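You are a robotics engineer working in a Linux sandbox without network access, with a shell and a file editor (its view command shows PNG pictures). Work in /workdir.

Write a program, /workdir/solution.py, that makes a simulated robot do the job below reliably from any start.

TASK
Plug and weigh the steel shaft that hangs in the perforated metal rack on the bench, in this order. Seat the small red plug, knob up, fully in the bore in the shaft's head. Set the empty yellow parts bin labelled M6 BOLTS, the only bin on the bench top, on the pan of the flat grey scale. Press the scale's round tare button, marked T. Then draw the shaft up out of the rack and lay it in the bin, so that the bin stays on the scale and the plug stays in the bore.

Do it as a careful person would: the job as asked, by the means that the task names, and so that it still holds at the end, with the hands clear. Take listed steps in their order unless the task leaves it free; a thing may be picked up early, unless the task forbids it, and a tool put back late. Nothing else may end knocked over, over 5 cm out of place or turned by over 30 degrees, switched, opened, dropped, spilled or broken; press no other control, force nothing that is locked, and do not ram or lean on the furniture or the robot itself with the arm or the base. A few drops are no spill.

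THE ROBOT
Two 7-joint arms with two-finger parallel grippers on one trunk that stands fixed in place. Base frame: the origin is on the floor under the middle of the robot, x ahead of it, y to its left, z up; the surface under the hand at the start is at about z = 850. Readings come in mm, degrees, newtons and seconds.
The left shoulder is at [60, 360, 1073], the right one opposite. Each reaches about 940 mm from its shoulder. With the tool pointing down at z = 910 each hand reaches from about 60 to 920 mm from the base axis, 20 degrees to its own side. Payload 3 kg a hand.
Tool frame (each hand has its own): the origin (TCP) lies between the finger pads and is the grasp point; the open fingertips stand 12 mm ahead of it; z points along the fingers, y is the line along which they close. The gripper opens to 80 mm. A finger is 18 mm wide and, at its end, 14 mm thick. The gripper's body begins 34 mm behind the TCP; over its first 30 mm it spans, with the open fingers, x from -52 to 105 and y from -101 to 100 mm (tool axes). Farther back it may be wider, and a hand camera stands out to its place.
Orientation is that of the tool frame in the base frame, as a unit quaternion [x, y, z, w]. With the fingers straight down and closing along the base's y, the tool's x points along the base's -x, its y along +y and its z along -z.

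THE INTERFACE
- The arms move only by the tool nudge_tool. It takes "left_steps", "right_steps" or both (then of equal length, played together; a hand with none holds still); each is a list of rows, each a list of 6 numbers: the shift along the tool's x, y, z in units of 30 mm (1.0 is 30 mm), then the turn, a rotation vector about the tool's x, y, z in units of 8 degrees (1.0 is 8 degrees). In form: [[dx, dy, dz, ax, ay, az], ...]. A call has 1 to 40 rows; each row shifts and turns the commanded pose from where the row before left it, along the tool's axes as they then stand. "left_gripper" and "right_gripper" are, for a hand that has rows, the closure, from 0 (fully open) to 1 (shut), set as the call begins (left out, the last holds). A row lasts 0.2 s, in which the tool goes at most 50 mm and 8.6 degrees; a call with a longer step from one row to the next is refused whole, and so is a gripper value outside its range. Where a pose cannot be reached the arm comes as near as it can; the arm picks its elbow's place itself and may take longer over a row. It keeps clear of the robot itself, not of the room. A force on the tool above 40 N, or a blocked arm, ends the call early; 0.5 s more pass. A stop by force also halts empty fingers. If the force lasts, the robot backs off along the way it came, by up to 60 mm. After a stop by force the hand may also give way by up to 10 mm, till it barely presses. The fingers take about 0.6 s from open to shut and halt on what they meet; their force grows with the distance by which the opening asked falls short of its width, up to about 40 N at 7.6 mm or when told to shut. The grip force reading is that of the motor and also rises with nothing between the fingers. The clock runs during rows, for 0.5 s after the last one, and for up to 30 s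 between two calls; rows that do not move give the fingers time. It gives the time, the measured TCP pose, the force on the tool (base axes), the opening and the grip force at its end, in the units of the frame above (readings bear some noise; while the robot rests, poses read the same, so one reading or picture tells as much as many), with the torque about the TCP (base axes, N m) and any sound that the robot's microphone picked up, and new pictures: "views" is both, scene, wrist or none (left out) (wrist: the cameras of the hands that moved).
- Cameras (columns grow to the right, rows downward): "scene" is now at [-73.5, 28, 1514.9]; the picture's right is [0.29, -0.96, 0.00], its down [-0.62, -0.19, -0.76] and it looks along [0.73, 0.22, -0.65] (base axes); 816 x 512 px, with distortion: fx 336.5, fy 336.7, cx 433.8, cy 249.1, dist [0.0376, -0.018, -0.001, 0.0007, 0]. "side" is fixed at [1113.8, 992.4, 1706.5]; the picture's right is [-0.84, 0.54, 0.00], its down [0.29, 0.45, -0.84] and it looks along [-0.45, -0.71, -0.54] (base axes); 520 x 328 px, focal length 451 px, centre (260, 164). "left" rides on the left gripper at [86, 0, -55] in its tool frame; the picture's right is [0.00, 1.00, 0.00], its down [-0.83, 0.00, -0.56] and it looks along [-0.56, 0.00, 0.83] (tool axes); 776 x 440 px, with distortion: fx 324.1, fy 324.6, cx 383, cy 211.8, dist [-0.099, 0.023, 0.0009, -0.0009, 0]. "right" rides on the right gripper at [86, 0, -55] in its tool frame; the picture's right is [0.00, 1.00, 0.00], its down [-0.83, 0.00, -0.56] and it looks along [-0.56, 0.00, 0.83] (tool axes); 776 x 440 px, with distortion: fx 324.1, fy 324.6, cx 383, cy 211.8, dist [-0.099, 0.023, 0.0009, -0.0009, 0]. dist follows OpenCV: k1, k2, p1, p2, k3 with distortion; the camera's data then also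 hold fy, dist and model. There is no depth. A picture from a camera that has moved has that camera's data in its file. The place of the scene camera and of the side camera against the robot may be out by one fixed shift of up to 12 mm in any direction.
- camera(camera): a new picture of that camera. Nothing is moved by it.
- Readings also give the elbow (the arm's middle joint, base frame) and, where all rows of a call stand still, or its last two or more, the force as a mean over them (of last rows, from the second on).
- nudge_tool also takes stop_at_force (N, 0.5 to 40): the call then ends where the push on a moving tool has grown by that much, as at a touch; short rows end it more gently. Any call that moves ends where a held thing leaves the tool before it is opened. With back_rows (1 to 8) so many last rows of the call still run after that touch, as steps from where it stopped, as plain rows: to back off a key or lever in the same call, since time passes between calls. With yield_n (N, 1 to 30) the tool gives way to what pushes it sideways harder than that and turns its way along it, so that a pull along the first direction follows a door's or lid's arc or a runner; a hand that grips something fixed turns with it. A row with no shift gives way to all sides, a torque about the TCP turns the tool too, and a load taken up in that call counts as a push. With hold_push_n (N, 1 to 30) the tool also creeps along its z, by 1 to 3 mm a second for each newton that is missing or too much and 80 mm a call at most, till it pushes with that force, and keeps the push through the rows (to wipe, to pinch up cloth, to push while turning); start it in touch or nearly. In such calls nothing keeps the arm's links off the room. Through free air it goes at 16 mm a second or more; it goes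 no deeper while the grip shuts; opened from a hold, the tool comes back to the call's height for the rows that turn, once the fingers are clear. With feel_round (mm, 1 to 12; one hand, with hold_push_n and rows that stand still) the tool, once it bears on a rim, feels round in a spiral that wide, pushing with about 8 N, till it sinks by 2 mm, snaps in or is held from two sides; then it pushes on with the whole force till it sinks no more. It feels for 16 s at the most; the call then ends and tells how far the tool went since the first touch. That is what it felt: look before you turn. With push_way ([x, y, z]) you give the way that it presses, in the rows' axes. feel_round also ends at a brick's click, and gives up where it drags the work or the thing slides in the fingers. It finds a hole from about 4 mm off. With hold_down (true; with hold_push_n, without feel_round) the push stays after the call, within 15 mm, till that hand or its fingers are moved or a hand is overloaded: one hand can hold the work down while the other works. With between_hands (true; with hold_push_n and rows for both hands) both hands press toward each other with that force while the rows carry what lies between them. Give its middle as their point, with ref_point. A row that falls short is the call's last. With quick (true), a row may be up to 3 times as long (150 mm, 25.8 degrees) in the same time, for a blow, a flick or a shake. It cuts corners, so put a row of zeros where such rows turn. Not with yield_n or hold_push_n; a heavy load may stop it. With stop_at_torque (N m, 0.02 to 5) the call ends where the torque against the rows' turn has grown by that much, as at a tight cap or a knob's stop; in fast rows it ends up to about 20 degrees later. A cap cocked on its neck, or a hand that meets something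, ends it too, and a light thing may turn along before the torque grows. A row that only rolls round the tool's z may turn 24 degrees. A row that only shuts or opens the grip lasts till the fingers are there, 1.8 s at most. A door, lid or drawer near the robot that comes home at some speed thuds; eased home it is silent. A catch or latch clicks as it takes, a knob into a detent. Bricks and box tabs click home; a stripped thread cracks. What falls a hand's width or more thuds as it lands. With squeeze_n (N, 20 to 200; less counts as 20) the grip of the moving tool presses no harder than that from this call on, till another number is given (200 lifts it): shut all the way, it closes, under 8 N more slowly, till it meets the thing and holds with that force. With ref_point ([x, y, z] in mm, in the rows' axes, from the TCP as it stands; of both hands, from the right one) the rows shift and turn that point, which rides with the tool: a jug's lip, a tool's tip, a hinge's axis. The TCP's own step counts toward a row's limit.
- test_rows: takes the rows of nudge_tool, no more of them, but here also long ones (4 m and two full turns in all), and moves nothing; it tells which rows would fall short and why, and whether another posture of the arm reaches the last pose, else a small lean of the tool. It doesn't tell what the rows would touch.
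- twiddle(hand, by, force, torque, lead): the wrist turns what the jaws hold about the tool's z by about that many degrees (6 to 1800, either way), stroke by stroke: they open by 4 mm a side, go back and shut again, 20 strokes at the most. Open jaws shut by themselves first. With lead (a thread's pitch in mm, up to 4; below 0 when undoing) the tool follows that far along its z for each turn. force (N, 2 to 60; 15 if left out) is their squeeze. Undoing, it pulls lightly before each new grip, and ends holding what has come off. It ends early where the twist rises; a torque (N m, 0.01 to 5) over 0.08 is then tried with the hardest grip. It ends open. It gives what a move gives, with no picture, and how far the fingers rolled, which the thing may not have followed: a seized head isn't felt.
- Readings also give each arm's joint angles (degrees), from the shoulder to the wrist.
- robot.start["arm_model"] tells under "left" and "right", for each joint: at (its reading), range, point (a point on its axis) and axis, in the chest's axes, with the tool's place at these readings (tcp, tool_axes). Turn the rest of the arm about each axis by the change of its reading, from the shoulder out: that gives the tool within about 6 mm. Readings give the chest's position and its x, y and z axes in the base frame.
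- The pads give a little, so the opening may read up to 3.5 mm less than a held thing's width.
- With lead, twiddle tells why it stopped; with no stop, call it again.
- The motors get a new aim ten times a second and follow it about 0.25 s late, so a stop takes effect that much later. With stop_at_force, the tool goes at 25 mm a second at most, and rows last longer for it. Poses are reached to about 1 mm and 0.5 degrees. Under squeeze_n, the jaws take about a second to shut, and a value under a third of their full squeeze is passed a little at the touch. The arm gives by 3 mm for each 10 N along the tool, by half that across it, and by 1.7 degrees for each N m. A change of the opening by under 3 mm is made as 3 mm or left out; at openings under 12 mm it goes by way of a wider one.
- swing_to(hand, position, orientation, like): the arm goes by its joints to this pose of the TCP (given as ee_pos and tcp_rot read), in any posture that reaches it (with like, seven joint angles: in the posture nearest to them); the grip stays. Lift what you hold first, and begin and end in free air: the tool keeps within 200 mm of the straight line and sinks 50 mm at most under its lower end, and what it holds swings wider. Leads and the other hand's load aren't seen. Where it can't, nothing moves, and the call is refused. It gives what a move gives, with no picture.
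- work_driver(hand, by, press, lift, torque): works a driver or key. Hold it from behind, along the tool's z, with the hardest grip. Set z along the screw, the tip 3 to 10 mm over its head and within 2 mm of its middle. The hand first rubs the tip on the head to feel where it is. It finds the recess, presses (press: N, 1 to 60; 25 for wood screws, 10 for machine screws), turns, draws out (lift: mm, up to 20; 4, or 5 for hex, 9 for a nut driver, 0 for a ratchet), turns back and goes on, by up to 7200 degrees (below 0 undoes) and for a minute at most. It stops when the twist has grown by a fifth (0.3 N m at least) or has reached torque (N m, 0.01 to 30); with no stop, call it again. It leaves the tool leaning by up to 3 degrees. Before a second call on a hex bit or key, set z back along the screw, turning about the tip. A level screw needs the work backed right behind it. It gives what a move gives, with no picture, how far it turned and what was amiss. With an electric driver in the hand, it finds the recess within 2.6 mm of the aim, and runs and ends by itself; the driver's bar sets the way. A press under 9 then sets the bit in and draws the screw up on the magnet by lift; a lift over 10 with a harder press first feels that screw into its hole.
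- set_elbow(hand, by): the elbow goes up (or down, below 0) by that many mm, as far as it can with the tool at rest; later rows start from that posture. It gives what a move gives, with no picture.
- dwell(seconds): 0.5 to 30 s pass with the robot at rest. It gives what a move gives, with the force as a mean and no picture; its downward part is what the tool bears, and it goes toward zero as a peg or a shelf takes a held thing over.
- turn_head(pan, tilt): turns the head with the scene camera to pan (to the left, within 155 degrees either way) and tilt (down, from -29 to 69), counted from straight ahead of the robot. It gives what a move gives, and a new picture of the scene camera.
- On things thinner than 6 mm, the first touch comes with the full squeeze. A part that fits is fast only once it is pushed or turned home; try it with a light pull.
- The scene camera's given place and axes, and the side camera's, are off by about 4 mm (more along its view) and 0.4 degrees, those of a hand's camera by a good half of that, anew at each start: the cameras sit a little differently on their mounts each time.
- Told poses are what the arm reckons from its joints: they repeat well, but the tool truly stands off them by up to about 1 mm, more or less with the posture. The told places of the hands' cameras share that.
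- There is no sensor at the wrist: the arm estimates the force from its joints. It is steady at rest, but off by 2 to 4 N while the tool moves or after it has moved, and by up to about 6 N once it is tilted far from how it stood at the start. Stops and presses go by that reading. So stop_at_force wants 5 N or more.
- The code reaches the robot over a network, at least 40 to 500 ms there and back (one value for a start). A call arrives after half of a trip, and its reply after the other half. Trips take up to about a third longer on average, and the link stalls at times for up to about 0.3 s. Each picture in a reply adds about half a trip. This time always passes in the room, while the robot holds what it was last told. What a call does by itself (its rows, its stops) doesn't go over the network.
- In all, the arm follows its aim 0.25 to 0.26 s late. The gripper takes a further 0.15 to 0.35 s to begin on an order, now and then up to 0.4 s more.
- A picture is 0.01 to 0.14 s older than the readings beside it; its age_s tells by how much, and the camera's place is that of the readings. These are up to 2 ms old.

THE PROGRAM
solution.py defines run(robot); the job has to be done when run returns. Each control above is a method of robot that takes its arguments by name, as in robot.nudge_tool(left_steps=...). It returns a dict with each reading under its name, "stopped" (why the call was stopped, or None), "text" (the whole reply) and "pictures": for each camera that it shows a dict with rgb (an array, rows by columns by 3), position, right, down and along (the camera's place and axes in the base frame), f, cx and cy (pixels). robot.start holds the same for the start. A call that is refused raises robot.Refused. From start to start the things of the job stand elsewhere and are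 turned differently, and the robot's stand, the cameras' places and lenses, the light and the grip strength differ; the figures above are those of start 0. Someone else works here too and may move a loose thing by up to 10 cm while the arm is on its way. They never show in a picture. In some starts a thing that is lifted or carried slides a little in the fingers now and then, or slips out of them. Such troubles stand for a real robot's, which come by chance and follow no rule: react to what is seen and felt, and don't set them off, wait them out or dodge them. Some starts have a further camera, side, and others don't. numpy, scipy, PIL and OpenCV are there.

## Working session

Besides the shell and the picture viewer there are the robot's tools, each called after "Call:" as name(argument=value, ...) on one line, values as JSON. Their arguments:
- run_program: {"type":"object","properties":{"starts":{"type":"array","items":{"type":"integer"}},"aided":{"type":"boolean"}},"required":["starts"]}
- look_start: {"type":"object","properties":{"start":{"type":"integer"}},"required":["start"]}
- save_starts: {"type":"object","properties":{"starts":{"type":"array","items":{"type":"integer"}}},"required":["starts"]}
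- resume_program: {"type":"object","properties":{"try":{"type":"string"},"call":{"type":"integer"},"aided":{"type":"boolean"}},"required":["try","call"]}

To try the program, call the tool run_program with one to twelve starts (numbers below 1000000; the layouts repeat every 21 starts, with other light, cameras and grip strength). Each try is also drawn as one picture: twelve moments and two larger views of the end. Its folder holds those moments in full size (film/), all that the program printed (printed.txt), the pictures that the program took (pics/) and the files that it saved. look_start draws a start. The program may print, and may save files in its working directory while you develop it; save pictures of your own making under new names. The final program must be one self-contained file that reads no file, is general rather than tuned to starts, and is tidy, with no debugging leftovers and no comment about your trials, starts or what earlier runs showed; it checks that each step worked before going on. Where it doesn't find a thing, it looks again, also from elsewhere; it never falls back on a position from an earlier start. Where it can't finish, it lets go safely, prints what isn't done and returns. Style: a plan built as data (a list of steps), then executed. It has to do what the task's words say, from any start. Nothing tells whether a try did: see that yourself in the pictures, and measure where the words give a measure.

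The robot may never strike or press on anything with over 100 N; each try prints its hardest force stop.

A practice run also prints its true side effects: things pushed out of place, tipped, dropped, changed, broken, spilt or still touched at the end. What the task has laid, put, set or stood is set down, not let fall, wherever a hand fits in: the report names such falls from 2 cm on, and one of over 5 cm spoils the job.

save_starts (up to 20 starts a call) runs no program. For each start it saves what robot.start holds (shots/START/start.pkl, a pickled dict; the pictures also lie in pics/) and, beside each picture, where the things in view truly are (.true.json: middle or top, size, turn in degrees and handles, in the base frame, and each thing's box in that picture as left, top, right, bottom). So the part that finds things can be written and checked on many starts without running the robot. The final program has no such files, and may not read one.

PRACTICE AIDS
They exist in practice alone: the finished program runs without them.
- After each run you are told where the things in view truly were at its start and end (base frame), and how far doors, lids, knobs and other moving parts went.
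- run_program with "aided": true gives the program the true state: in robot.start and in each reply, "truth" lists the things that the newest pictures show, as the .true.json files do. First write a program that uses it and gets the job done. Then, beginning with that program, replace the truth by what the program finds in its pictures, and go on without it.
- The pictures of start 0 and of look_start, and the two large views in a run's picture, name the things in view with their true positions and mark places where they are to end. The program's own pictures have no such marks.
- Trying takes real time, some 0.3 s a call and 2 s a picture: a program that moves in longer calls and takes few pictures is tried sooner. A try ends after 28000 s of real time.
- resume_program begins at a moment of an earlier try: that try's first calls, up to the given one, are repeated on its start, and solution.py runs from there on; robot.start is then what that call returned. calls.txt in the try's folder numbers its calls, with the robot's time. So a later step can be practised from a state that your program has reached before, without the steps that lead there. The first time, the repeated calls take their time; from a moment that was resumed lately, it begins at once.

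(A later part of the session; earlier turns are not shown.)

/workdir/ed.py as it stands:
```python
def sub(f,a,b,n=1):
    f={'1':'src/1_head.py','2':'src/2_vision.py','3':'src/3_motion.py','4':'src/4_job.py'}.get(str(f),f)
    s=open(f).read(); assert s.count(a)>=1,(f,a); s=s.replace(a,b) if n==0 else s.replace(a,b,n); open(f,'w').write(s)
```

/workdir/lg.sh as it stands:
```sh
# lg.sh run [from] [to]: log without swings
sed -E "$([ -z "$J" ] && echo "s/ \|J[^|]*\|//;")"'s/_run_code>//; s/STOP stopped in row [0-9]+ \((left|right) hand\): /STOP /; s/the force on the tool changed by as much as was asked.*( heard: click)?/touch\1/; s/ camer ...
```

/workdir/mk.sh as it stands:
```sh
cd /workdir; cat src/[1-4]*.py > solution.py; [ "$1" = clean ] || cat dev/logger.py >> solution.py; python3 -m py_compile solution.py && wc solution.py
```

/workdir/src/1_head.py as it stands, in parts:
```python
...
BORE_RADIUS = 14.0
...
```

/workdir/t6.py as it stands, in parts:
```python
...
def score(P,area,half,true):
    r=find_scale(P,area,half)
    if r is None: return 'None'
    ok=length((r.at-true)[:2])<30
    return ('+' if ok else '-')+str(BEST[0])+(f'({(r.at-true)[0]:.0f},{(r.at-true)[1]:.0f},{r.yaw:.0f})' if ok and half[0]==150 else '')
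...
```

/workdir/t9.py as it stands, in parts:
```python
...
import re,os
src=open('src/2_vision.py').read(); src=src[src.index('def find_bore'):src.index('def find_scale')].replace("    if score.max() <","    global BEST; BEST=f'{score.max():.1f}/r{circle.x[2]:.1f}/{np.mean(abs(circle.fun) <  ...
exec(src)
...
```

```bash
cd /workdir && python3 - <<'E'
from ed import sub
sub(2,'if score.max() < 2 or abs(circle.x[2] - BORE_RADIUS) > 1.4 or np.mean(abs(circle.fun) < 0.7) < 0.7:','if score.max() < 1.8 or abs(circle.x[2] - BORE_RADIUS) > 1.5 or np.median(abs(circle.fun)) > 0.65:')
sub(2,'abs(radius - 11.5) < 1.5, abs(radius - 17) < 2, 0.15)','abs(radius - 11) < 1.5, abs(radius - 17) < 2, 0.15)')
E
sed -i 's/np.mean(abs(circle.fun) < 0.7):.2f/np.median(abs(circle.fun)):.2f/' t9.py; python3 t9.py | grep -E "None|0156|0157|0205"; ./mk.sh
```

```text
0156 v[2.3 2.1]3.0/r13.5/0.25 s[4.1 0.5]3.2/r13.2/0.18 s[3.8 1.8]3.7/r13.1/0.13 s[4.1 2. ]2.5/r13.2/0.25 s[4.5 0.6]2.6/r13.2/0.18
0157 v[-1.1 -0.5]3.8/r13.8/0.17 s[ 1.6 -0.3]2.5/r13.7/0.26 s[ 1.5 -0.4]2.5/r13.7/0.22
0205 v[-1.7  1.7]3.0/r14.5/0.23 v[-2.   2.1]2.8/r14.5/0.33
0206 v[4.1 0.9]2.9/r13.9/0.22 vNone(187)1.5/r11.9/0.60 vNone(126)1.6/r12.6/1.07 vNone(201)1.6/r12.3/0.68 v[ 2.6 -0.8]3.3/r13.6/0.16
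 1484  8802 73876 solution.py
```

Call:
run_program(starts=[17], aided=true)

```text
start 17: the program ran to its end; ended at 214 s after 101 calls; force stops 0; side effects: none; picture: runs/021_start17/film.png
truly, at the start (base frame, mm): red bore plug middle [373.0, -395.0, 867.0], turned 55.0 degrees; shaft bore at A4 top [550.0, 32.0, 999.0], turned -90.0 degrees; yellow parts bin middle [349.0, 212.0, 893.0], turned -170.0 degrees; kitchen scale pan top [373.0, -180.0, 868.0], turned -90.0 degrees; kitchen scale tare button middle [269.0, -235.0, 869.0], slid to -0.0 (shut 0.0, open 2.0); steel shaft middle [550.0, 32.0, 948.0], turned -16.0 degrees; clamp wedge bolt middle [720.0, 390.0, 1138.0], slid to 0.0 (shut 0.0, open 72.0); red sealing clamp middle [791.0, 500.0, 1232.0], turned to 100.0 degrees (shut 0.0, open 100.0); black jar lid middle [870.0, -330.0, 934.0], turned -90.0 degrees; inspection stamp middle [805.0, -255.0, 887.0], turned -90.0 degrees; steel parts dish middle [710.0, -500.0, 871.0], turned -90.0 degrees; rust oil jar middle [870.0, -330.0, 894.0], turned -90.0 degrees
truly, at the end (base frame, mm): red bore plug middle [374.0, -89.0, 899.0], turned 180.0 degrees; shaft bore at A4 top [374.0, -130.0, 895.0], turned 0.0 degrees; yellow parts bin middle [384.0, -182.0, 911.0], turned -179.0 degrees; kitchen scale pan top [373.0, -180.0, 868.0], turned -90.0 degrees; kitchen scale tare button middle [269.0, -235.0, 869.0], slid to -0.0 (shut 0.0, open 2.0); steel shaft middle [373.0, -181.0, 890.0], turned 27.0 degrees
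truly, parts that move: kitchen scale tare button slides from 0 (shut) to 2 (open) mm: -0 at the start, -0 to 1.5 on the way, -0 at the end; clamp wedge bolt slides from 0 (shut) to 72 (open) mm: 0 at the start, 0 to 0 on the way, 0 at the end; red sealing clamp turns from 0 (shut) to 100 (open) degrees: 100 at the start, 100 to 100 on the way, 100 at the end; right bench drawer slides from 0 (shut) to 340 (open) mm: 0 at the start, 0 to 0 on the way, 0 at the end; leak tester start button slides from 0 (shut) to 4 (open) mm: -0 at the start, -0 to -0 on the way, -0 at the end; left bench drawer slides from 0 (shut) to 340 (open) mm: 0 at the start, 0 to 0 on the way, 0 at the end; leak tester power switch turns from 0 (shut) to 90 (open) degrees: 0 at the start, 0 to 0 on the way, 0 at the end
Done.
```

```bash
cd /workdir && cat > sm.sh <<'E'
# sm.sh prefix : one summary per run
for d in runs/$1*; do echo "== $d $(grep -c . $d/log.txt) lines; $(grep -E '^ *[0-9]+ t=' $d/log.txt | tail -1 | cut -c1-10)"; grep -E '!!!|REFUSED|test row|-> None \(|thud|left the tool|STOP.*(40|block)' $d/log.txt | grep -v -E 'choose\(|!!! Done' | sed -E 's/\|J[^|]*\|//; s/F\[[^]]*\]//; s/ +/ /g' | cut -c1-200 | head -${2:-12}; done
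E
sh sm.sh 021; sh lg.sh 021_start17 | grep -v -E "share|swing" | sed -n '14,60p' | cut -c1-140
```

```text
== runs/021_start17 174 lines; 101 t=214 
 13 t=29 close_up>inspect>picture 'right'}
      find_loose_plug -> [ 373.5 -395.7  850. ] yaw 0.0 (0.1s)
      choose(168) -> ('left', 19, 'hold=-180/150@[ 0.   0.  35.9] pick=-42 goal=bore put=-9 lean=0 steep=0 slant=0') (0.8s)
 18 t=42 sight_bore>begin>can_follow test ok
 19 t=43 seat_plug>sight_bore>move l [ 550.8   33.  1086.9] F[-0.5 -0.5  1. ] g80.0
 20 t=43 seat_plug>sight_bore>picture 'left'}
      find_bore -> [ 551.2   30.1 1038. ] yaw 0.0 (0.0s)
 21 t=46 seat_plug>sight_bore>rise l [ 550.6   33.2 1156.9] F[-1.9  0.   0.6] g80.0
 23 t=48 hover_over_plug>begin>can_follow test ok
 24 t=50 take_plug>hover_over_plug>move l [ 374.  -395.   919.4] F[-0.8 -0.6  0.9] g50.0
 25 t=50 take_plug>hover_over_plug>picture 'left'}
      find_loose_plug -> [ 372.  -395.4  850. ] yaw -0.0 (0.1s)
 26 t=52 seat_plug>take_plug>move l [ 372.2 -395.7  911.9] F[-1.1 -2.   0.4] g50.0
 27 t=54 seat_plug>take_plug>feel l [ 372.2 -395.1  886.1] F[-1.4 -0.2  0.9] g50.0
 28 t=57 seat_plug>take_plug>grip l [ 372.2 -395.1  886.4] F[-0.7 -0.3  1.3] g10.8
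          TRUE plug [372.0, -396.0, 867.0] 55.0 1
 29 t=62 seat_plug>carry>move l [ 552.1   29.7 1085.8] F[-1.5  0.   1.9] g10.8
          TRUE plug [553.0, 29.0, 1066.0] 88.0 0
 30 t=62 seat_plug>insert_plug>picture 'left'}
          TRUE plug [553.0, 30.0, 1066.0] 88.0 0
      find_held_plug -> [ 554.2   28.5 1049.7] yaw -8.9 lean 0.5 (0.1s)
 31 t=64 insert_plug>carry>move l [ 550.    34.7 1081.5] F[-2.5 -2.   3.1] g10.8
          TRUE plug [550.0, 30.0, 1063.0] 88.0 12
 32 t=67 seat_plug>insert_plug>feel l [ 549.6   34.5 1073.1] F[-2.3 -0.1  2.4] g10.8 STOP touch
          TRUE plug [549.0, 30.0, 1054.0] 88.0 12
 33 t=69 seat_plug>insert_plug>pressing l [ 550.7   40.4 1069.2] F[-2.1 -0.6  2.8] g10.8
          TRUE plug [550.0, 36.0, 1050.0] 88.0 12
          TRUE shaft [550.0, 33.0, 948.0] -16.0 1
 34 t=72 seat_plug>insert_plug>pressing l [ 549.8   32.6 1058.8] F[-1.3 -0.2  4.1] g10.8
          TRUE plug [550.0, 33.0, 1040.0] 88.0 1
          TRUE shaft [550.0, 32.0, 948.0] -16.0 0
 35 t=74 seat_plug>insert_plug>feel l [ 549.5   32.4 1058.2] F[-1.3 -1.6  2.7] g10.8 STOP touch
          TRUE plug [550.0, 32.0, 1039.0] 88.0 0
 36 t=76 seat_plug>release>grip l [ 549.8   33.5 1058.3] F[-1.5 -1.4  1.2] g49.8
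 37 t=78 seat_plug>rise l [ 549.3   33.5 1087.9] F[-1.1 -0.6 -1.2] g49.8
 38 t=79 seat_plug>move l [ 551.6   29.3 1157.9] F[-2.2 -0.2  0.7] g49.8
 39 t=79 plug_is_seated>picture 'left'}
      find_seated_plug -> [ 549.5   30.4 1021.5] yaw 0.0 (0.1s)
 42 t=87 close_up>inspect>picture 'left'}
      find_scale -> [ 372.7 -180.   868. ] yaw 0.7 (0.7s)
      text_width -> 28.5 (0.0s)
 45 t=94 close_up>inspect>picture 'left'}
      find_bin -> [350.5 212.6 850. ] yaw 100.0 (0.1s)
      choose(114) -> ('left', 13, 'azimuth=-4 spin=180 early=0') (0.9s)
      choose(108) -> ('left', 12, 'azimuth=11 spin=180 early=0') (1.0s)
      choose(72) -> None (0.6s)
      choose(624) -> ('right', 20, 'wall=1 spin=0 tilt=-15 goal=91/0@[ 382.7 -179.9  868. ] sweep=-9 under_way=None higher=0') (2.5s)
```

Call:
run_program(starts=[1,5,6,7,9])

```text
start 1: the program ran to its end; ended at 316 s after 158 calls; force stops 0; side effects: none; picture: runs/022_start1/film.png
truly, at the start (base frame, mm): red bore plug middle [459.0, -862.0, 867.0], turned 50.0 degrees; shaft bore at A4 top [550.0, -368.0, 999.0], turned -90.0 degrees; yellow parts bin middle [350.0, -124.0, 893.0], turned -71.0 degrees; kitchen scale pan top [373.0, -580.0, 868.0], turned -90.0 degrees; kitchen scale tare button middle [269.0, -635.0, 869.0], slid to -0.0 (shut 0.0, open 2.0); steel shaft middle [550.0, -368.0, 948.0], turned -16.0 degrees; clamp wedge bolt middle [720.0, -10.0, 1138.0], slid to 0.0 (shut 0.0, open 72.0); red sealing clamp middle [791.0, 100.0, 1232.0], turned to 100.0 degrees (shut 0.0, open 100.0); leak tester start button middle [510.0, 128.0, 886.0], slid to -0.0 (shut 0.0, open 4.0); laser marker door middle [590.0, 359.0, 1061.0], turned to 0.0 degrees (shut 0.0, open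 115.0); kitchen scale middle [355.0, -580.0, 859.0], turned -90.0 degrees; leak tester power switch middle [507.0, 177.0, 879.0], turned to 0.0 degrees (shut 0.0, open 90.0)
truly, at the end (base frame, mm): red bore plug middle [363.0, -488.0, 899.0], turned -176.0 degrees; shaft bore at A4 top [365.0, -529.0, 895.0], turned -2.0 degrees; yellow parts bin middle [383.0, -586.0, 911.0], turned -178.0 degrees; kitchen scale pan top [373.0, -580.0, 868.0], turned -90.0 degrees; kitchen scale tare button middle [269.0, -635.0, 869.0], slid to -0.0 (shut 0.0, open 2.0); steel shaft middle [367.0, -580.0, 890.0], turned 7.0 degrees
truly, parts that move: kitchen scale tare button slides from 0 (shut) to 2 (open) mm: -0 at the start, -0 to 1.6 on the way, -0 at the end; clamp wedge bolt slides from 0 (shut) to 72 (open) mm: 0 at the start, 0 to 0 on the way, 0 at the end; red sealing clamp turns from 0 (shut) to 100 (open) degrees: 100 at the start, 100 to 100 on the way, 100 at the end; leak tester start button slides from 0 (shut) to 4 (open) mm: -0 at the start, -0 to -0 on the way, -0 at the end; laser marker door turns from 0 (shut) to 115 (open) degrees: 0 at the start, 0 to 0 on the way, 0 at the end; leak tester power switch turns from 0 (shut) to 90 (open) degrees: 0 at the start, 0 to 0 on the way, 0 at the end; right bench drawer slides from 0 (shut) to 340 (open) mm: 0 at the start, 0 to 0 on the way, 0 at the end; left bench drawer slides from 0 (shut) to 340 (open) mm: 0 at the start, 0 to 0 on the way, 0 at the end
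set the bin on the scale: the bin is not in the hand
set the bin on the scale: the bin is not where it was
set the bin on the scale: the bin is not in the hand
set the bin on the scale: the bin is not where it was
Done.

start 5: the program ran to its end; ended at 170 s after 98 calls; force stops 0; side effects: none; picture: runs/022_start5/film.png
truly, at the start (base frame, mm): red bore plug middle [418.0, -255.0, 867.0], turned -40.0 degrees; shaft bore at A4 top [600.0, 82.0, 999.0], turned -90.0 degrees; yellow parts bin middle [418.0, 252.0, 893.0], turned -150.0 degrees; kitchen scale pan top [423.0, -130.0, 868.0], turned -90.0 degrees; kitchen scale tare button middle [319.0, -185.0, 869.0], slid to -0.0 (shut 0.0, open 2.0); steel shaft middle [600.0, 82.0, 948.0], turned -16.0 degrees; clamp wedge bolt middle [770.0, 440.0, 1138.0], slid to 0.0 (shut 0.0, open 72.0); red sealing clamp middle [841.0, 550.0, 1232.0], turned to 100.0 degrees (shut 0.0, open 100.0); kitchen scale middle [405.0, -130.0, 859.0], turned -90.0 degrees
truly, at the end (base frame, mm): red bore plug middle [425.0, -32.0, 899.0], turned -1.0 degrees; shaft bore at A4 top [425.0, -72.0, 895.0], turned -5.0 degrees; yellow parts bin middle [430.0, -133.0, 911.0], turned 179.0 degrees; kitchen scale pan top [423.0, -130.0, 868.0], turned -90.0 degrees; kitchen scale tare button middle [319.0, -185.0, 869.0], slid to -0.0 (shut 0.0, open 2.0); steel shaft middle [425.0, -123.0, 890.0], turned 4.0 degrees
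truly, parts that move: kitchen scale tare button slides from 0 (shut) to 2 (open) mm: -0 at the start, -0 to 1.5 on the way, -0 at the end; clamp wedge bolt slides from 0 (shut) to 72 (open) mm: 0 at the start, 0 to 0 on the way, 0 at the end; red sealing clamp turns from 0 (shut) to 100 (open) degrees: 100 at the start, 100 to 100 on the way, 100 at the end; right bench drawer slides from 0 (shut) to 340 (open) mm: 0 at the start, 0 to 0 on the way, 0 at the end; leak tester start button slides from 0 (shut) to 4 (open) mm: -0 at the start, -0 to -0 on the way, -0 at the end; left bench drawer slides from 0 (shut) to 340 (open) mm: 0 at the start, 0 to 0 on the way, 0 at the end
Done.

start 6: the program ran to its end; ended at 171 s after 92 calls; force stops 0; side effects: none; picture: runs/022_start6/film.png
truly, at the start (base frame, mm): red bore plug middle [561.0, -355.0, 867.0], turned -44.0 degrees; shaft bore at A4 top [800.0, 182.0, 999.0], turned -90.0 degrees; yellow parts bin middle [575.0, 433.0, 893.0], turned 103.0 degrees; kitchen scale pan top [623.0, -30.0, 868.0], turned -90.0 degrees; kitchen scale tare button middle [519.0, -85.0, 869.0], slid to -0.0 (shut 0.0, open 2.0); steel shaft middle [800.0, 182.0, 948.0], turned -16.0 degrees; kitchen scale middle [605.0, -30.0, 859.0], turned -90.0 degrees; clamp wedge bolt middle [970.0, 540.0, 1138.0], slid to 0.0 (shut 0.0, open 72.0)
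truly, at the end (base frame, mm): red bore plug middle [627.0, 64.0, 899.0], turned 14.0 degrees; shaft bore at A4 top [627.0, 24.0, 895.0], turned 1.0 degrees; yellow parts bin middle [626.0, -35.0, 911.0], turned 179.0 degrees; kitchen scale pan top [623.0, -30.0, 868.0], turned -90.0 degrees; kitchen scale tare button middle [519.0, -85.0, 869.0], slid to -0.0 (shut 0.0, open 2.0); steel shaft middle [628.0, -27.0, 890.0], turned 28.0 degrees
truly, parts that move: kitchen scale tare button slides from 0 (shut) to 2 (open) mm: -0 at the start, -0 to 1.7 on the way, -0 at the end; clamp wedge bolt slides from 0 (shut) to 72 (open) mm: 0 at the start, 0 to 0 on the way, 0 at the end; right bench drawer slides from 0 (shut) to 340 (open) mm: 0 at the start, 0 to 0 on the way, 0 at the end; leak tester start button slides from 0 (shut) to 4 (open) mm: -0 at the start, -0 to -0 on the way, -0 at the end; leak tester power switch turns from 0 (shut) to 90 (open) degrees: 0 at the start, 0 to 0 on the way, 0 at the end; left bench drawer slides from 0 (shut) to 340 (open) mm: 0 at the start, 0 to 0 on the way, 0 at the end
Done.

start 7: the program ran to its end; ended at 247 s after 138 calls; force stops 0; side effects: none; picture: runs/022_start7/film.png
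truly, at the start (base frame, mm): red bore plug middle [768.0, -379.0, 867.0], turned 122.0 degrees; shaft bore at A4 top [900.0, 182.0, 999.0], turned -90.0 degrees; yellow parts bin middle [716.0, 215.0, 893.0], turned -19.0 degrees; kitchen scale pan top [723.0, -30.0, 868.0], turned -90.0 degrees; kitchen scale tare button middle [619.0, -85.0, 869.0], slid to -0.0 (shut 0.0, open 2.0); steel shaft middle [900.0, 182.0, 948.0], turned -16.0 degrees; kitchen scale middle [705.0, -30.0, 859.0], turned -90.0 degrees
truly, at the end (base frame, mm): red bore plug middle [722.0, 70.0, 899.0], turned -169.0 degrees; shaft bore at A4 top [722.0, 29.0, 895.0], turned -1.0 degrees; yellow parts bin middle [733.0, -23.0, 911.0], turned -179.0 degrees; kitchen scale pan top [723.0, -30.0, 868.0], turned -90.0 degrees; kitchen scale tare button middle [619.0, -85.0, 869.0], slid to -0.0 (shut 0.0, open 2.0); steel shaft middle [723.0, -22.0, 889.0], turned 10.0 degrees
truly, parts that move: kitchen scale tare button slides from 0 (shut) to 2 (open) mm: -0 at the start, -0 to 1.6 on the way, -0 at the end; clamp wedge bolt slides from 0 (shut) to 72 (open) mm: 0 at the start, 0 to 0 on the way, 0 at the end; right bench drawer slides from 0 (shut) to 340 (open) mm: 0 at the start, 0 to 0 on the way, 0 at the end; left bench drawer slides from 0 (shut) to 340 (open) mm: 0 at the start, 0 to 0 on the way, 0 at the end; leak tester start button slides from 0 (shut) to 4 (open) mm: -0 at the start, -0 to -0 on the way, -0 at the end
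set the bin on the scale: the bin is not in the hand
Done.

start 9: the program ran to its end; ended at 192 s after 103 calls; force stops 0; side effects: none; picture: runs/022_start9/film.png
truly, at the start (base frame, mm): red bore plug middle [335.0, -274.0, 867.0], turned 65.0 degrees; shaft bore at A4 top [550.0, 232.0, 999.0], turned -90.0 degrees; yellow parts bin middle [357.0, 329.0, 893.0], turned -163.0 degrees; kitchen scale pan top [373.0, 20.0, 868.0], turned -90.0 degrees; kitchen scale tare button middle [269.0, -35.0, 869.0], slid to -0.0 (shut 0.0, open 2.0); steel shaft middle [550.0, 232.0, 948.0], turned -16.0 degrees; clamp wedge bolt middle [720.0, 590.0, 1138.0], slid to 0.0 (shut 0.0, open 72.0); inspection stamp middle [805.0, -55.0, 887.0], turned -90.0 degrees; black jar lid middle [870.0, -130.0, 934.0], turned -90.0 degrees; kitchen scale middle [355.0, 20.0, 859.0], turned -90.0 degrees
truly, at the end (base frame, mm): red bore plug middle [373.0, 126.0, 899.0], turned 178.0 degrees; shaft bore at A4 top [373.0, 86.0, 895.0], turned -2.0 degrees; yellow parts bin middle [375.0, 27.0, 911.0], turned 179.0 degrees; kitchen scale pan top [373.0, 20.0, 868.0], turned -90.0 degrees; kitchen scale tare button middle [269.0, -35.0, 869.0], slid to -0.0 (shut 0.0, open 2.0); steel shaft middle [373.0, 35.0, 889.0], turned 9.0 degrees
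truly, parts that move: kitchen scale tare button slides from 0 (shut) to 2 (open) mm: -0 at the start, -0 to 1.7 on the way, -0 at the end; clamp wedge bolt slides from 0 (shut) to 72 (open) mm: 0 at the start, 0 to 0 on the way, 0 at the end; right bench drawer slides from 0 (shut) to 340 (open) mm: 0 at the start, 0 to 0 on the way, 0 at the end; left bench drawer slides from 0 (shut) to 340 (open) mm: 0 at the start, 0 to 0 on the way, 0 at the end
Done.
```

```bash
cd /workdir && ls && wc -l src/*.py && cat src/1_head.py
```

```text
__pycache__
cam.py
dev
diag.py
dv.py
ed.py
exp1.py
exp_base.py
kin.py
last.sh
lay.py
lg.sh
mk.sh
mont.py
pic.sh
pics
red.py
runs
shots
sm.sh
solution.py
src
start0
summ.py
t1.py
t2.py
t3.py
t4.py
t5.py
t6.py
t7.py
t8.py
t9.py
tk.py
tp.py
tp2.py
tv.py
v
  158 src/1_head.py
  319 src/2_vision.py
  272 src/3_motion.py
  662 src/4_job.py
 1411 total
"""Plug a steel shaft, tare a bin on the scale and lay the shaft in that bin.

All lengths are in mm and all angles in degrees, in the robot's base frame.
"""
import itertools
import math
from collections import namedtuple
from functools import partial

import cv2
import numpy as np
from scipy import ndimage
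from scipy.optimize import least_squares
from scipy.spatial.transform import Rotation

# ---------------------------------------------------------------- dimensions

BENCH = 850.0                   # height of the bench top
STRIP = 275.0                   # depth of the free bench in front of the rack

RACK_TOP = BENCH + 140
RACK_HALF = np.array([180.0, 260.0])
RACK_HOLES = np.array([[83.3 * (i - 1.5), 80.0 * (j - 2.5), 0.0]
                       for i in range(4) for j in range(6)])
HOLE_RADIUS = 22.0

HEAD_TOP = RACK_TOP + 48        # top of the hanging shaft
HEAD_RADIUS = 22.0
BORE_RADIUS = 14.0
SHAFT_LENGTH = 180.0
TIP_RADIUS = 8.5

# Sections of the plug from its foot up: (from, to, radius).
STEM, FLANGE, KNOB = (0, 16.5, 13), (16.5, 19.5, 17), (19.5, 34, 6.2)
PLUG_WAIST = 18.0               # the middle of the flange
ON_STEM, ON_KNOB = 76.0, 126.5  # how far a plug leans when it lies on its side

BIN_LONG, BIN_WIDE, BIN_HIGH = 243.0, 150.0, 87.0
LIP_HIGH, LIP_LONG, WALL = 57.0, 52.0, 3.0

PAN_TOP = BENCH + 18
SCALE_HALF = np.array([110.0, 85.0])
DISPLAY_HALF = np.array([12.0, 30.0])
# In the scale's frame: origin in the middle of the pan, x away from the display.
SCALE_MIDDLE = np.array([-18.0, 0.0, 0.0])
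DISPLAY_AT = np.array([-104.0, 0.0, 0.0])
BUTTON_AT = np.array([-104.0, -55.0, 3.0])
BUTTON_RADIUS = 9.0
BIN_AT = np.array([10.0, 0.0, 0.0])             # leaves the hand room at the button

CAMERA_AT = np.array([86.0, 0.0, -55.0])        # in the tool frame
CAMERA_ALONG = np.array([-0.56, 0.0, 0.83])
OPENING = 80.0
SIDE = {"left": 1, "right": -1}

# ------------------------------------------------------------------ geometry

X, Y, Z = np.eye(3)


class Pose(namedtuple("Pose", "at axes")):
    """A position and a rotation matrix."""

    def place(self, local):
        return self.at + np.asarray(local, float) @ self.axes.T

    def local(self, points):
        return (np.asarray(points, float) - self.at) @ self.axes

    def shifted(self, by):
        return Pose(self.at + by, self.axes)

    def then(self, inner):
        """The pose of something that stands at `inner` in this frame."""
        return Pose(self.place(inner.at), self.axes @ inner.axes)

    def inverse(self):
        return Pose(-self.at @ self.axes, self.axes.T)

    @property
    def yaw(self):
        return wrap(heading(self.axes[:, 1]) - 90)

    @property
    def lean(self):
        return math.degrees(math.acos(np.clip(self.axes[2, 2], -1, 1)))


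def turn(axis, angle):
    return cv2.Rodrigues(np.asarray(axis, float) * math.radians(angle))[0]


def turn_between(first, second):
    """Rotation vector, in degrees and in the first frame, that leads to the second."""
    return Rotation.from_matrix(first.T @ second).as_rotvec(degrees=True)


def heading(vector):
    return math.degrees(math.atan2(vector[1], vector[0]))


def wrap(angle):
    return (angle + 180) % 360 - 180


def length(vector):
    return float(np.linalg.norm(vector))


def apart(first, second):
    """How far two poses are from each other, with each degree counted as a millimetre."""
    return length(first.at - second.at) + length(turn_between(first.axes, second.axes))


def level(x, y, z, yaw=0.0):
    return Pose(np.array([x, y, z], float), turn(Z, yaw))


def pointing(azimuth, tilt, spin=0):
    """Tool axes with the fingers leaning from straight down toward an azimuth.

    With spin 0 the camera is on the low side of the hand, with 180 on top."""
    return turn(Z, azimuth) @ turn(Y, 180 - tilt) @ turn(Z, spin)


def looking_at(point, axes, distance):
    """The tool pose at which the hand's camera has a point in the middle of its view."""
    return Pose(point - axes @ (CAMERA_AT + CAMERA_ALONG * distance), axes)


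def between(first, second, step, swing):
    """Evenly spaced poses after the first one, up to the second."""
    spin = turn_between(first.axes, second.axes)
    count = max(1, math.ceil(length(second.at - first.at) / step), math.ceil(length(spin) / swing))
    return [Pose(first.at + (second.at - first.at) * k / count, first.axes @ turn(spin, k / count))
            for k in range(1, count + 1)]


def along(way, step, swing):
    """The poses of a way, with others put in so that no step is too long."""
    return way[:1] + [pose for first, second in zip(way, way[1:])
                      for pose in between(first, second, step, swing)]


def round_solid(low, high, radius):
    angles = np.linspace(0, 2 * math.pi, 32, endpoint=False)
    ring = np.c_[np.cos(angles), np.sin(angles), np.zeros(32)]
    return np.r_[ring * radius + Z * low, ring * radius + Z * high]


PLUG_SOLIDS = [round_solid(*section) for section in (FLANGE, KNOB, STEM)]
SHUT_FINGERS = [np.array(list(itertools.product((-9, 9), (5.5 * side, 20 * side), (-10, 12)))) for side in (-1, 1)]
# The bin's frame: origin in the middle of its underside, x toward the low lip.
BIN_SOLID = np.array([[x, side * BIN_WIDE / 2, z] for side in (-1, 1) for x, z in (
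    (-BIN_LONG / 2, 0), (-BIN_LONG / 2, BIN_HIGH), (BIN_LONG / 2 - LIP_LONG, BIN_HIGH),
    (BIN_LONG / 2, LIP_HIGH), (BIN_LONG / 2, 0))])
```

```bash
cd /workdir && cat src/2_vision.py
```

```text
# -------------------------------------------------------------------- vision

Blob = namedtuple("Blob", "middle area rim")
Fit = namedtuple("Fit", "pose share")


class Picture:
    """A white-balanced picture with the camera that took it."""

    def __init__(self, data):
        rgb = np.asarray(data["rgb"], np.float32)
        sample = rgb[::4, ::4].reshape(-1, 3) + 1
        bright = sample.max(1)
        grey = sample[(sample.min(1) > 0.7 * bright) & (bright > 50) & (bright < 240)]
        cast = np.median(grey / grey[:, 1:2], axis=0) if len(grey) > 200 else np.ones(3)
        self.rgb = (rgb / cast).astype(np.float32)
        self.size = np.array(rgb.shape[1::-1])
        u, _, vt = np.linalg.svd(np.array([data["right"], data["down"], data["along"]], float).T)
        self.pose = Pose(np.array(data["position"], float), u @ vt)
        self.f = data["f"]
        self.lens = np.array([[self.f, 0, data["cx"]], [0, data.get("fy", self.f), data["cy"]], [0, 0, 1]])
        self.dist = np.array(data.get("dist", np.zeros(5)), float)
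        self.field = length(self.flat([[0, 0]])) * 1.15

    def flat(self, pixels):
        """Pixels as points on the undistorted image plane at unit distance."""
        pixels = np.asarray(pixels, float).reshape(-1, 1, 2)
        return cv2.undistortPointsIter(pixels, self.lens, self.dist, None, None, (3, 30, 1e-9))[:, 0]

    def project(self, points):
        local = self.pose.local(points)
        return local[..., :2] / np.maximum(local[..., 2:], 1.0)

    def pixels(self, points):
        x, y = np.moveaxis(self.project(points), -1, 0)
        k1, k2, p1, p2, k3 = self.dist
        square = x * x + y * y
        stretch = 1 + square * (k1 + square * (k2 + square * k3))
        bent = np.stack([x * stretch + 2 * p1 * x * y + p2 * (square + 2 * x * x),
                         y * stretch + 2 * p2 * x * y + p1 * (square + 2 * y * y)], -1)
        return np.where(square[..., None] < self.field ** 2, bent * np.diag(self.lens)[:2] + self.lens[:2, 2], -99)

    def shows(self, points):
        pixels = self.pixels(points)
        return ((pixels > 3) & (pixels < self.size - 4)).all(-1)

    def on_level(self, pixels, z):
        """Where the rays through these pixels meet a level plane."""
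        flat = self.flat(pixels)
        rays = np.c_[flat, np.ones(len(flat))] @ self.pose.axes.T
        return self.pose.at + rays * ((z - self.pose.at[2]) / np.minimum(rays[:, 2:], -1e-3))

    def grain(self, point):
        """The width of a pixel at a point."""
        return max(self.pose.local(point)[2], 1.0) / self.f

    def from_above(self, frame, half, cell):
        """The plane of a frame as a map: its colours, and the point of each cell."""
        x, y = np.meshgrid(*(np.arange(-round(h / cell), round(h / cell) + 1) * cell for h in half), indexing="ij")
        points = frame.place(np.stack([x, y, 0 * x], -1))
        blur = 0.5 * cell / self.grain(frame.at)
        source = cv2.GaussianBlur(self.rgb, (0, 0), blur) if blur > 0.6 else self.rgb
        where = self.pixels(points).astype(np.float32)
        return cv2.remap(source, where[..., 0], where[..., 1], cv2.INTER_LINEAR, borderMode=cv2.BORDER_REPLICATE), points

    def blobs(self, mask, least):
        """The patches of a mask, largest first, each with its rim away from the picture's border."""
        found = []
        fine = cv2.resize(mask.astype(np.uint8), None, fx=2, fy=2, interpolation=cv2.INTER_NEAREST)
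        for contour in cv2.findContours(fine, cv2.RETR_EXTERNAL, cv2.CHAIN_APPROX_NONE)[0]:
            moments = cv2.moments(contour)
            if moments["m00"] >= 4 * least:
                rim = contour[::max(1, len(contour) // 240), 0] / 2 - 0.25
                middle = np.array([moments["m10"], moments["m01"]]) / moments["m00"] / 2 - 0.25
                found.append(Blob(middle, moments["m00"] / 4, rim[((rim > 1) & (rim < self.size - 2)).all(1)]))
        return sorted((blob for blob in found if len(blob.rim) > 7), key=lambda blob: -blob.area)

    def red_blobs(self):
        r, g, b = cv2.split(cv2.GaussianBlur(self.rgb, (0, 0), 0.6))
        excess = (r - g - 6) * (g - b < 0.17 * r)       # holds up in glare
        ratio = excess / (r + g + 1)                    # holds up in shade
        count, patches = cv2.connectedComponents(np.uint8(ratio > 0.12))
        usual_excess, usual_ratio = (np.asarray(ndimage.median(measure, patches, range(count)))[patches]
                                     for measure in (excess, ratio))
        return self.blobs((usual_ratio > 0.2) & ((excess > 0.55 * usual_excess) | (ratio > 0.55 * usual_ratio)), 15)

    def yellow_blobs(self):
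        r, g, b = cv2.split(cv2.GaussianBlur(self.rgb, (0, 0), 0.6))
        mask = (g - b > 0.3 * (g + b) + 6) & (g > 0.55 * r) & (g < 1.05 * r)
        return self.blobs(cv2.morphologyEx(mask.astype(np.uint8), cv2.MORPH_OPEN, np.ones((3, 3))), 400)

    def outside(self, flat, solids):
        """How many pixels each image point lies outside the outline of some convex solids."""
        distances = []
        for solid in solids:
            corners = self.project(solid)
            hull = corners[cv2.convexHull(corners.astype(np.float32), returnPoints=False)[:, 0]]
            edges = np.roll(hull, -1, 0) - hull
            normals = edges[:, ::-1] * [1, -1] / (np.linalg.norm(edges, axis=1, keepdims=True) + 1e-12)
            distances.append((flat @ normals.T - (hull * normals).sum(1)).max(1))
        return np.min(distances, 0) * self.f

    def fit(self, rim, solids, posed, guess, doubt):
        """Move solids till their outline follows a rim, of which a part may be an occluder's edge.

        `posed` makes a pose of the unknowns, which start at `guess` and may be off by `doubt`."""
        flat, doubt = self.flat(rim), np.asarray(doubt, float)

        def errors(change):
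            pose = posed(*(guess + change * doubt))
            return self.outside(flat, [pose.place(solid) for solid in solids])

        def costs(change, slack):
            off = errors(change)
            soft = np.where(off > 0, 2 * slack, slack)
            return np.r_[np.sign(off) * soft * np.sqrt(np.log1p((off / soft) ** 2)), 2 * change]

        change = np.zeros(len(doubt))
        for slack in (10.0, 3.0, 1.0):
            change = least_squares(costs, change, args=(slack,), method="lm", max_nfev=120, xtol=1e-3, ftol=1e-3).x
        return Fit(posed(*(guess + change * doubt)), float(np.mean(np.exp(-(errors(change) / 2) ** 2))))


def best_pose(fits, least):
    best = max(fits, key=lambda fit: fit.share, default=None)
    return best.pose if best and best.share > least else None


def offsets(reach, cell):
    """The place of each cell of a square map against its middle one."""
    count = round(reach / cell)
    return np.stack(np.mgrid[-count:count + 1, -count:count + 1], -1) * cell


def contrast(channel, inside, outside, noise):
    """For each cell of a map, how far a patch there stands out from its surround, against the scatter in both."""
    means, scatter = [], noise ** 2
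    for patch in (inside, outside):
        mean, square = (cv2.filter2D(np.float32(channel ** power), -1, np.float32(patch / patch.sum())) for power in (1, 2))
        means.append(mean)
        scatter = scatter + np.maximum(square - mean ** 2, 0)
    return np.maximum(means[0] - means[1], 0) / np.sqrt(scatter)


def ring_edges(image, radius):
    """For each cell of a map, how well the edges around it follow a circle (radius in cells)."""
    shade = np.log(image.mean(2) + 20)
    slope = cv2.Sobel(shade, cv2.CV_32F, 1, 0) + 1j * cv2.Sobel(shade, cv2.CV_32F, 0, 1)
    edges = slope ** 2 / (abs(slope) ** 2 + 0.06)
    y, x = np.mgrid[-math.ceil(radius) - 2:math.ceil(radius) + 3, -math.ceil(radius) - 2:math.ceil(radius) + 3]
    weight = np.exp(-(np.hypot(x, y) - radius) ** 2 / 1.5)
    ring = weight * np.exp(2j * np.arctan2(y, x)) / weight.sum()
    return (cv2.filter2D(np.float32(edges.real), -1, np.float32(ring.real))
            + cv2.filter2D(np.float32(edges.imag), -1, np.float32(ring.imag)))


def darker_than_round(image, inner, outer):
    """For each cell of a map, how much darker a disc is there than the ring round it, on every side."""
    shade = np.log(image.mean(2) + 20)
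    y, x = np.mgrid[-math.ceil(outer):math.ceil(outer) + 1, -math.ceil(outer):math.ceil(outer) + 1]
    radius = np.hypot(x, y)
    ring = (radius > (inner + outer) / 2) & (radius <= outer)
    patches = [radius <= inner] + [ring & (side > radius / 2) for side in (x, -x, y, -y)]
    disc, *sides = (cv2.filter2D(shade, -1, np.float32(patch / patch.sum())) for patch in patches)
    return np.min(sides, 0) - disc


def find_rack(picture):
    """The rack's top plate, by its lattice of round holes; x leads away from the robot."""
    cell = 3.0
    image, points = picture.from_above(level(800, 0, RACK_TOP), (600, 900), cell)
    rings = cv2.GaussianBlur(ring_edges(image, HOLE_RADIUS / cell) * picture.shows(points), (0, 0), 0.8)
    rings = np.float32(np.minimum(rings, 0.3))
    fits = []
    for yaw in range(-45, 46):
        holes = np.round((RACK_HOLES @ turn(Z, yaw).T)[:, :2] / cell).astype(int)
        score = sum(np.roll(rings, -hole, (0, 1)) for hole in holes) / len(holes)
        fits.append(Fit(level(*points.reshape(-1, 3)[score.argmax()], yaw), score.max()))
    rack = best_pose(fits, 0.2)
    return rack if rack and picture.shows(rack.place(RACK_HOLES * [1.7, 1.4, 0])).all() else None


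def likely_heads(picture, rack):
    """The places above the rack's holes, those first that look most like a bore in a bright head."""
    cell = 2.0
    image, points = picture.from_above(rack.shifted(Z * (HEAD_TOP - RACK_TOP)), RACK_HALF, cell)
    rings = ring_edges(image, BORE_RADIUS / cell) + ring_edges(image, HEAD_RADIUS / cell)
    score = darker_than_round(image, 10 / cell, HEAD_RADIUS / cell) * np.maximum(rings, 0.02)
    places = rack.place(RACK_HOLES + Z * (HEAD_TOP - RACK_TOP))
    return sorted(places, key=lambda place: -score[np.linalg.norm(points - place, axis=-1) < 10].max())


def find_bore(picture, near, within):
    """The middle of the dark bore in the shaft's bright head, from a close view."""
    image, points = picture.from_above(level(*near[:2], HEAD_TOP - 1), (within + 25, within + 25), 1.0)
    shade, radius = image.mean(2), np.linalg.norm(offsets(20, 1.0), axis=-1)
    score = contrast(-np.log(shade + 20), abs(radius - 11) < 1.5, abs(radius - 17) < 2, 0.15)
    score *= picture.shows(points) & (np.linalg.norm(points - near, axis=-1) < within)
    cell = np.array(np.unravel_index(score.argmax(), score.shape))
    rays, radii = round_solid(0, 0, 1)[:32, :2], np.arange(10, 18, 0.1)
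    profiles = ndimage.map_coordinates(shade, np.moveaxis(cell + rays[:, None] * radii[:, None], -1, 0))
    rim = rays * radii[np.gradient(profiles, axis=1).argmax(1), None]
    circle = least_squares(lambda c: np.linalg.norm(rim - c[:2], axis=1) - c[2], [0, 0, BORE_RADIUS],
                           loss="cauchy", f_scale=0.4)
    if score.max() < 1.8 or abs(circle.x[2] - BORE_RADIUS) > 1.5 or np.median(abs(circle.fun)) > 0.65:
        return None
    return level(*(points[tuple(cell)][:2] + circle.x[:2]), HEAD_TOP)


def find_scale(picture, area, half, least):
    """The scale, by its pale green display and the dark button beside it, in a part of the bench."""
    cell = float(np.clip(0.7 * picture.grain(area.at), 1.0, 2.0))
    image, points = picture.from_above(level(*area.at[:2], PAN_TOP + 1, area.yaw), half, cell)
    r, g, b = cv2.split(cv2.GaussianBlur(image, (0, 0), 1 / cell))
    greenness = (g - np.maximum(r, b)) / (g + 10)
    grid = offsets(45, cell)
    radius = np.linalg.norm(grid, axis=-1)
    dark = contrast(-np.log(g + 20), abs(radius - 6.5) < 2, abs(radius - 14) < 2.5, 0.05) * picture.shows(points)
    best, display, button = least, None, None
    for yaw in range(-60, 61, 4):
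        depth = (DISPLAY_HALF - abs(grid @ turn(Z, yaw)[:2, :2])).min(-1)
        panel = contrast(greenness, depth > 1, abs(depth + 4.5) < 2.5, 0.01)
        offset = turn(Z, yaw) @ (BUTTON_AT - DISPLAY_AT)
        score = panel * np.roll(dark, -np.round(offset[:2] / cell).astype(int), (0, 1))
        if score.max() > best:
            best, spot = score.max(), points.reshape(-1, 3)[score.argmax()]
            display, button = (points.reshape(-1, 3)[(sign * (np.linalg.norm(points - near, axis=-1) < 7)).argmax()]
                               for sign, near in ((panel, spot), (dark, spot + area.axes @ offset)))
    if display is None:
        return None
    axes = turn(Z, heading(display - button) - 90)
    return Pose(np.r_[(button - axes @ BUTTON_AT)[:2], PAN_TOP], axes)


def text_width(picture, scale):
    """How wide the writing on the scale's display is; None if the display is out of sight."""
    image, points = picture.from_above(Pose(scale.place(DISPLAY_AT), scale.axes), DISPLAY_HALF - 3, 0.5)
    shade = cv2.GaussianBlur(image.mean(2), (0, 0), 1.0)
    inked = np.flatnonzero((shade < 0.68 * np.percentile(shade, 70)).sum(0) > 3)
    return (inked[-1] - inked[0]) * 0.5 if len(inked) and picture.shows(points).all() else None


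def convex_part(rim):
    """A rim without the bays that things in front cut into it."""
    hull = cv2.convexHull(np.float32(rim))
    return rim[[cv2.pointPolygonTest(hull, point.tolist(), True) < 2.5 for point in rim]]


def find_bin(picture, floor, known=None):
    """The bin standing anywhere in the picture; `floor` gives the height of what lies under a point.

    Where both ends could be the lip, it is taken to point the way it was known to."""
    fits = []
    for blob in picture.yellow_blobs()[:3]:
        middle, rim = picture.on_level(blob.middle, BENCH + BIN_HIGH / 2)[0], convex_part(blob.rim)
        if 0.5 < blob.area * picture.grain(middle) ** 2 / (BIN_LONG * BIN_WIDE) < 2.5:
            fits += [picture.fit(rim, [BIN_SOLID], level, [*middle[:2], floor(middle), yaw], [60, 60, 1, 60])
                     for yaw in range(0, 360, 45)]
    if known:
        fits = [Fit(pose, share + 0.03 * pose.axes[:, 0] @ known.axes[:, 0]) for pose, share in fits]
    pose = best_pose(fits, 0.65)
    return pose and level(*pose.at[:2], floor(pose.at), pose.yaw)


def refit_bin(picture, known):
    """The bin near where it was, from a view that may show only a part of it."""
    pose = best_pose([picture.fit(convex_part(blob.rim), [BIN_SOLID], level, [*known.at, known.yaw], [10, 10, 1, 5])
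                      for blob in picture.yellow_blobs()[:1]], 0.55)
    return pose and level(*pose.at[:2], known.at[2], pose.yaw)


def resting_plug(x, y, z, yaw, lean):
    """A plug on a surface, with the middle of its flange over x, y and its knob leaning toward yaw."""
    axes = turn(Z, yaw) @ turn(Y, lean)
    lowest = min((solid @ axes[2]).min() for solid in PLUG_SOLIDS)
    return Pose(np.r_[[x, y] - PLUG_WAIST * axes[:2, 2], z - lowest], axes)


def red_blobs_near(picture, point, within):
    """The red patches of about the plug's size that are seen in line with a point, nearest first."""
    found = [(length(picture.on_level(blob.middle, point[2])[0] - point), blob) for blob in picture.red_blobs()
             if 300 < blob.area * picture.grain(point) ** 2 < 1700]
    return [blob for distance, blob in sorted(found, key=lambda pair: pair[0]) if distance < within]


def find_loose_plug(picture, near, within, floor):
    """The plug, standing or lying, from a close view; `floor` gives the height of what lies under a point."""
    for blob in red_blobs_near(picture, near + 17 * Z, within):
        z = floor(picture.on_level(blob.middle, near[2] + 17)[0])
        x, y, _ = picture.on_level(blob.middle, z + 17)[0]
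        standing = picture.fit(blob.rim, PLUG_SOLIDS, level, [x, y, z, 0], [10, 10, 2, 1])
        lying = (picture.fit(blob.rim, PLUG_SOLIDS, partial(resting_plug, lean=lean), [x, y, z, yaw], [10, 10, 2, 60])
                 for lean in (ON_STEM, ON_KNOB) for yaw in range(0, 360, 60))
        pose = standing.pose if standing.share > 0.85 else best_pose([standing, *lying], 0.55)
        if pose:
            return resting_plug(*pose.place(PLUG_WAIST * Z)[:2], z, pose.yaw, pose.lean)
    return None


def find_seated_plug(picture, bore):
    """The plug with its stem out of sight in the hanging shaft."""
    seat = bore - STEM[1] * Z
    pose = best_pose([picture.fit(blob.rim, PLUG_SOLIDS[:2], level, [*seat, 0], [5, 5, 2, 1])
                      for blob in red_blobs_near(picture, bore, 25)], 0.6)
    return level(*pose.at[:2], seat[2]) if pose and abs(pose.at[2] - seat[2]) < 11 else None


def find_held_plug(picture, tool, hold):
    """The plug between the fingers, where `hold` is the tool's pose in its frame as it was gripped."""
    def posed(x, y, z, pitch):
        return tool.then(Pose(np.zeros(3), turn(Y, pitch))).then(hold.inverse()).shifted([x, y, z])

    fingers = [tool.place(finger) for finger in SHUT_FINGERS]
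    rims = [blob.rim[picture.outside(picture.flat(blob.rim), fingers) > 6]
            for blob in red_blobs_near(picture, posed(0, 0, 0, 0).place(Z * PLUG_WAIST), 25)]
    return best_pose([picture.fit(rim, PLUG_SOLIDS, posed, np.zeros(4), [4, 4, 0.3, 1.5])
                      for rim in rims if len(rim) > 20], 0.4)
```

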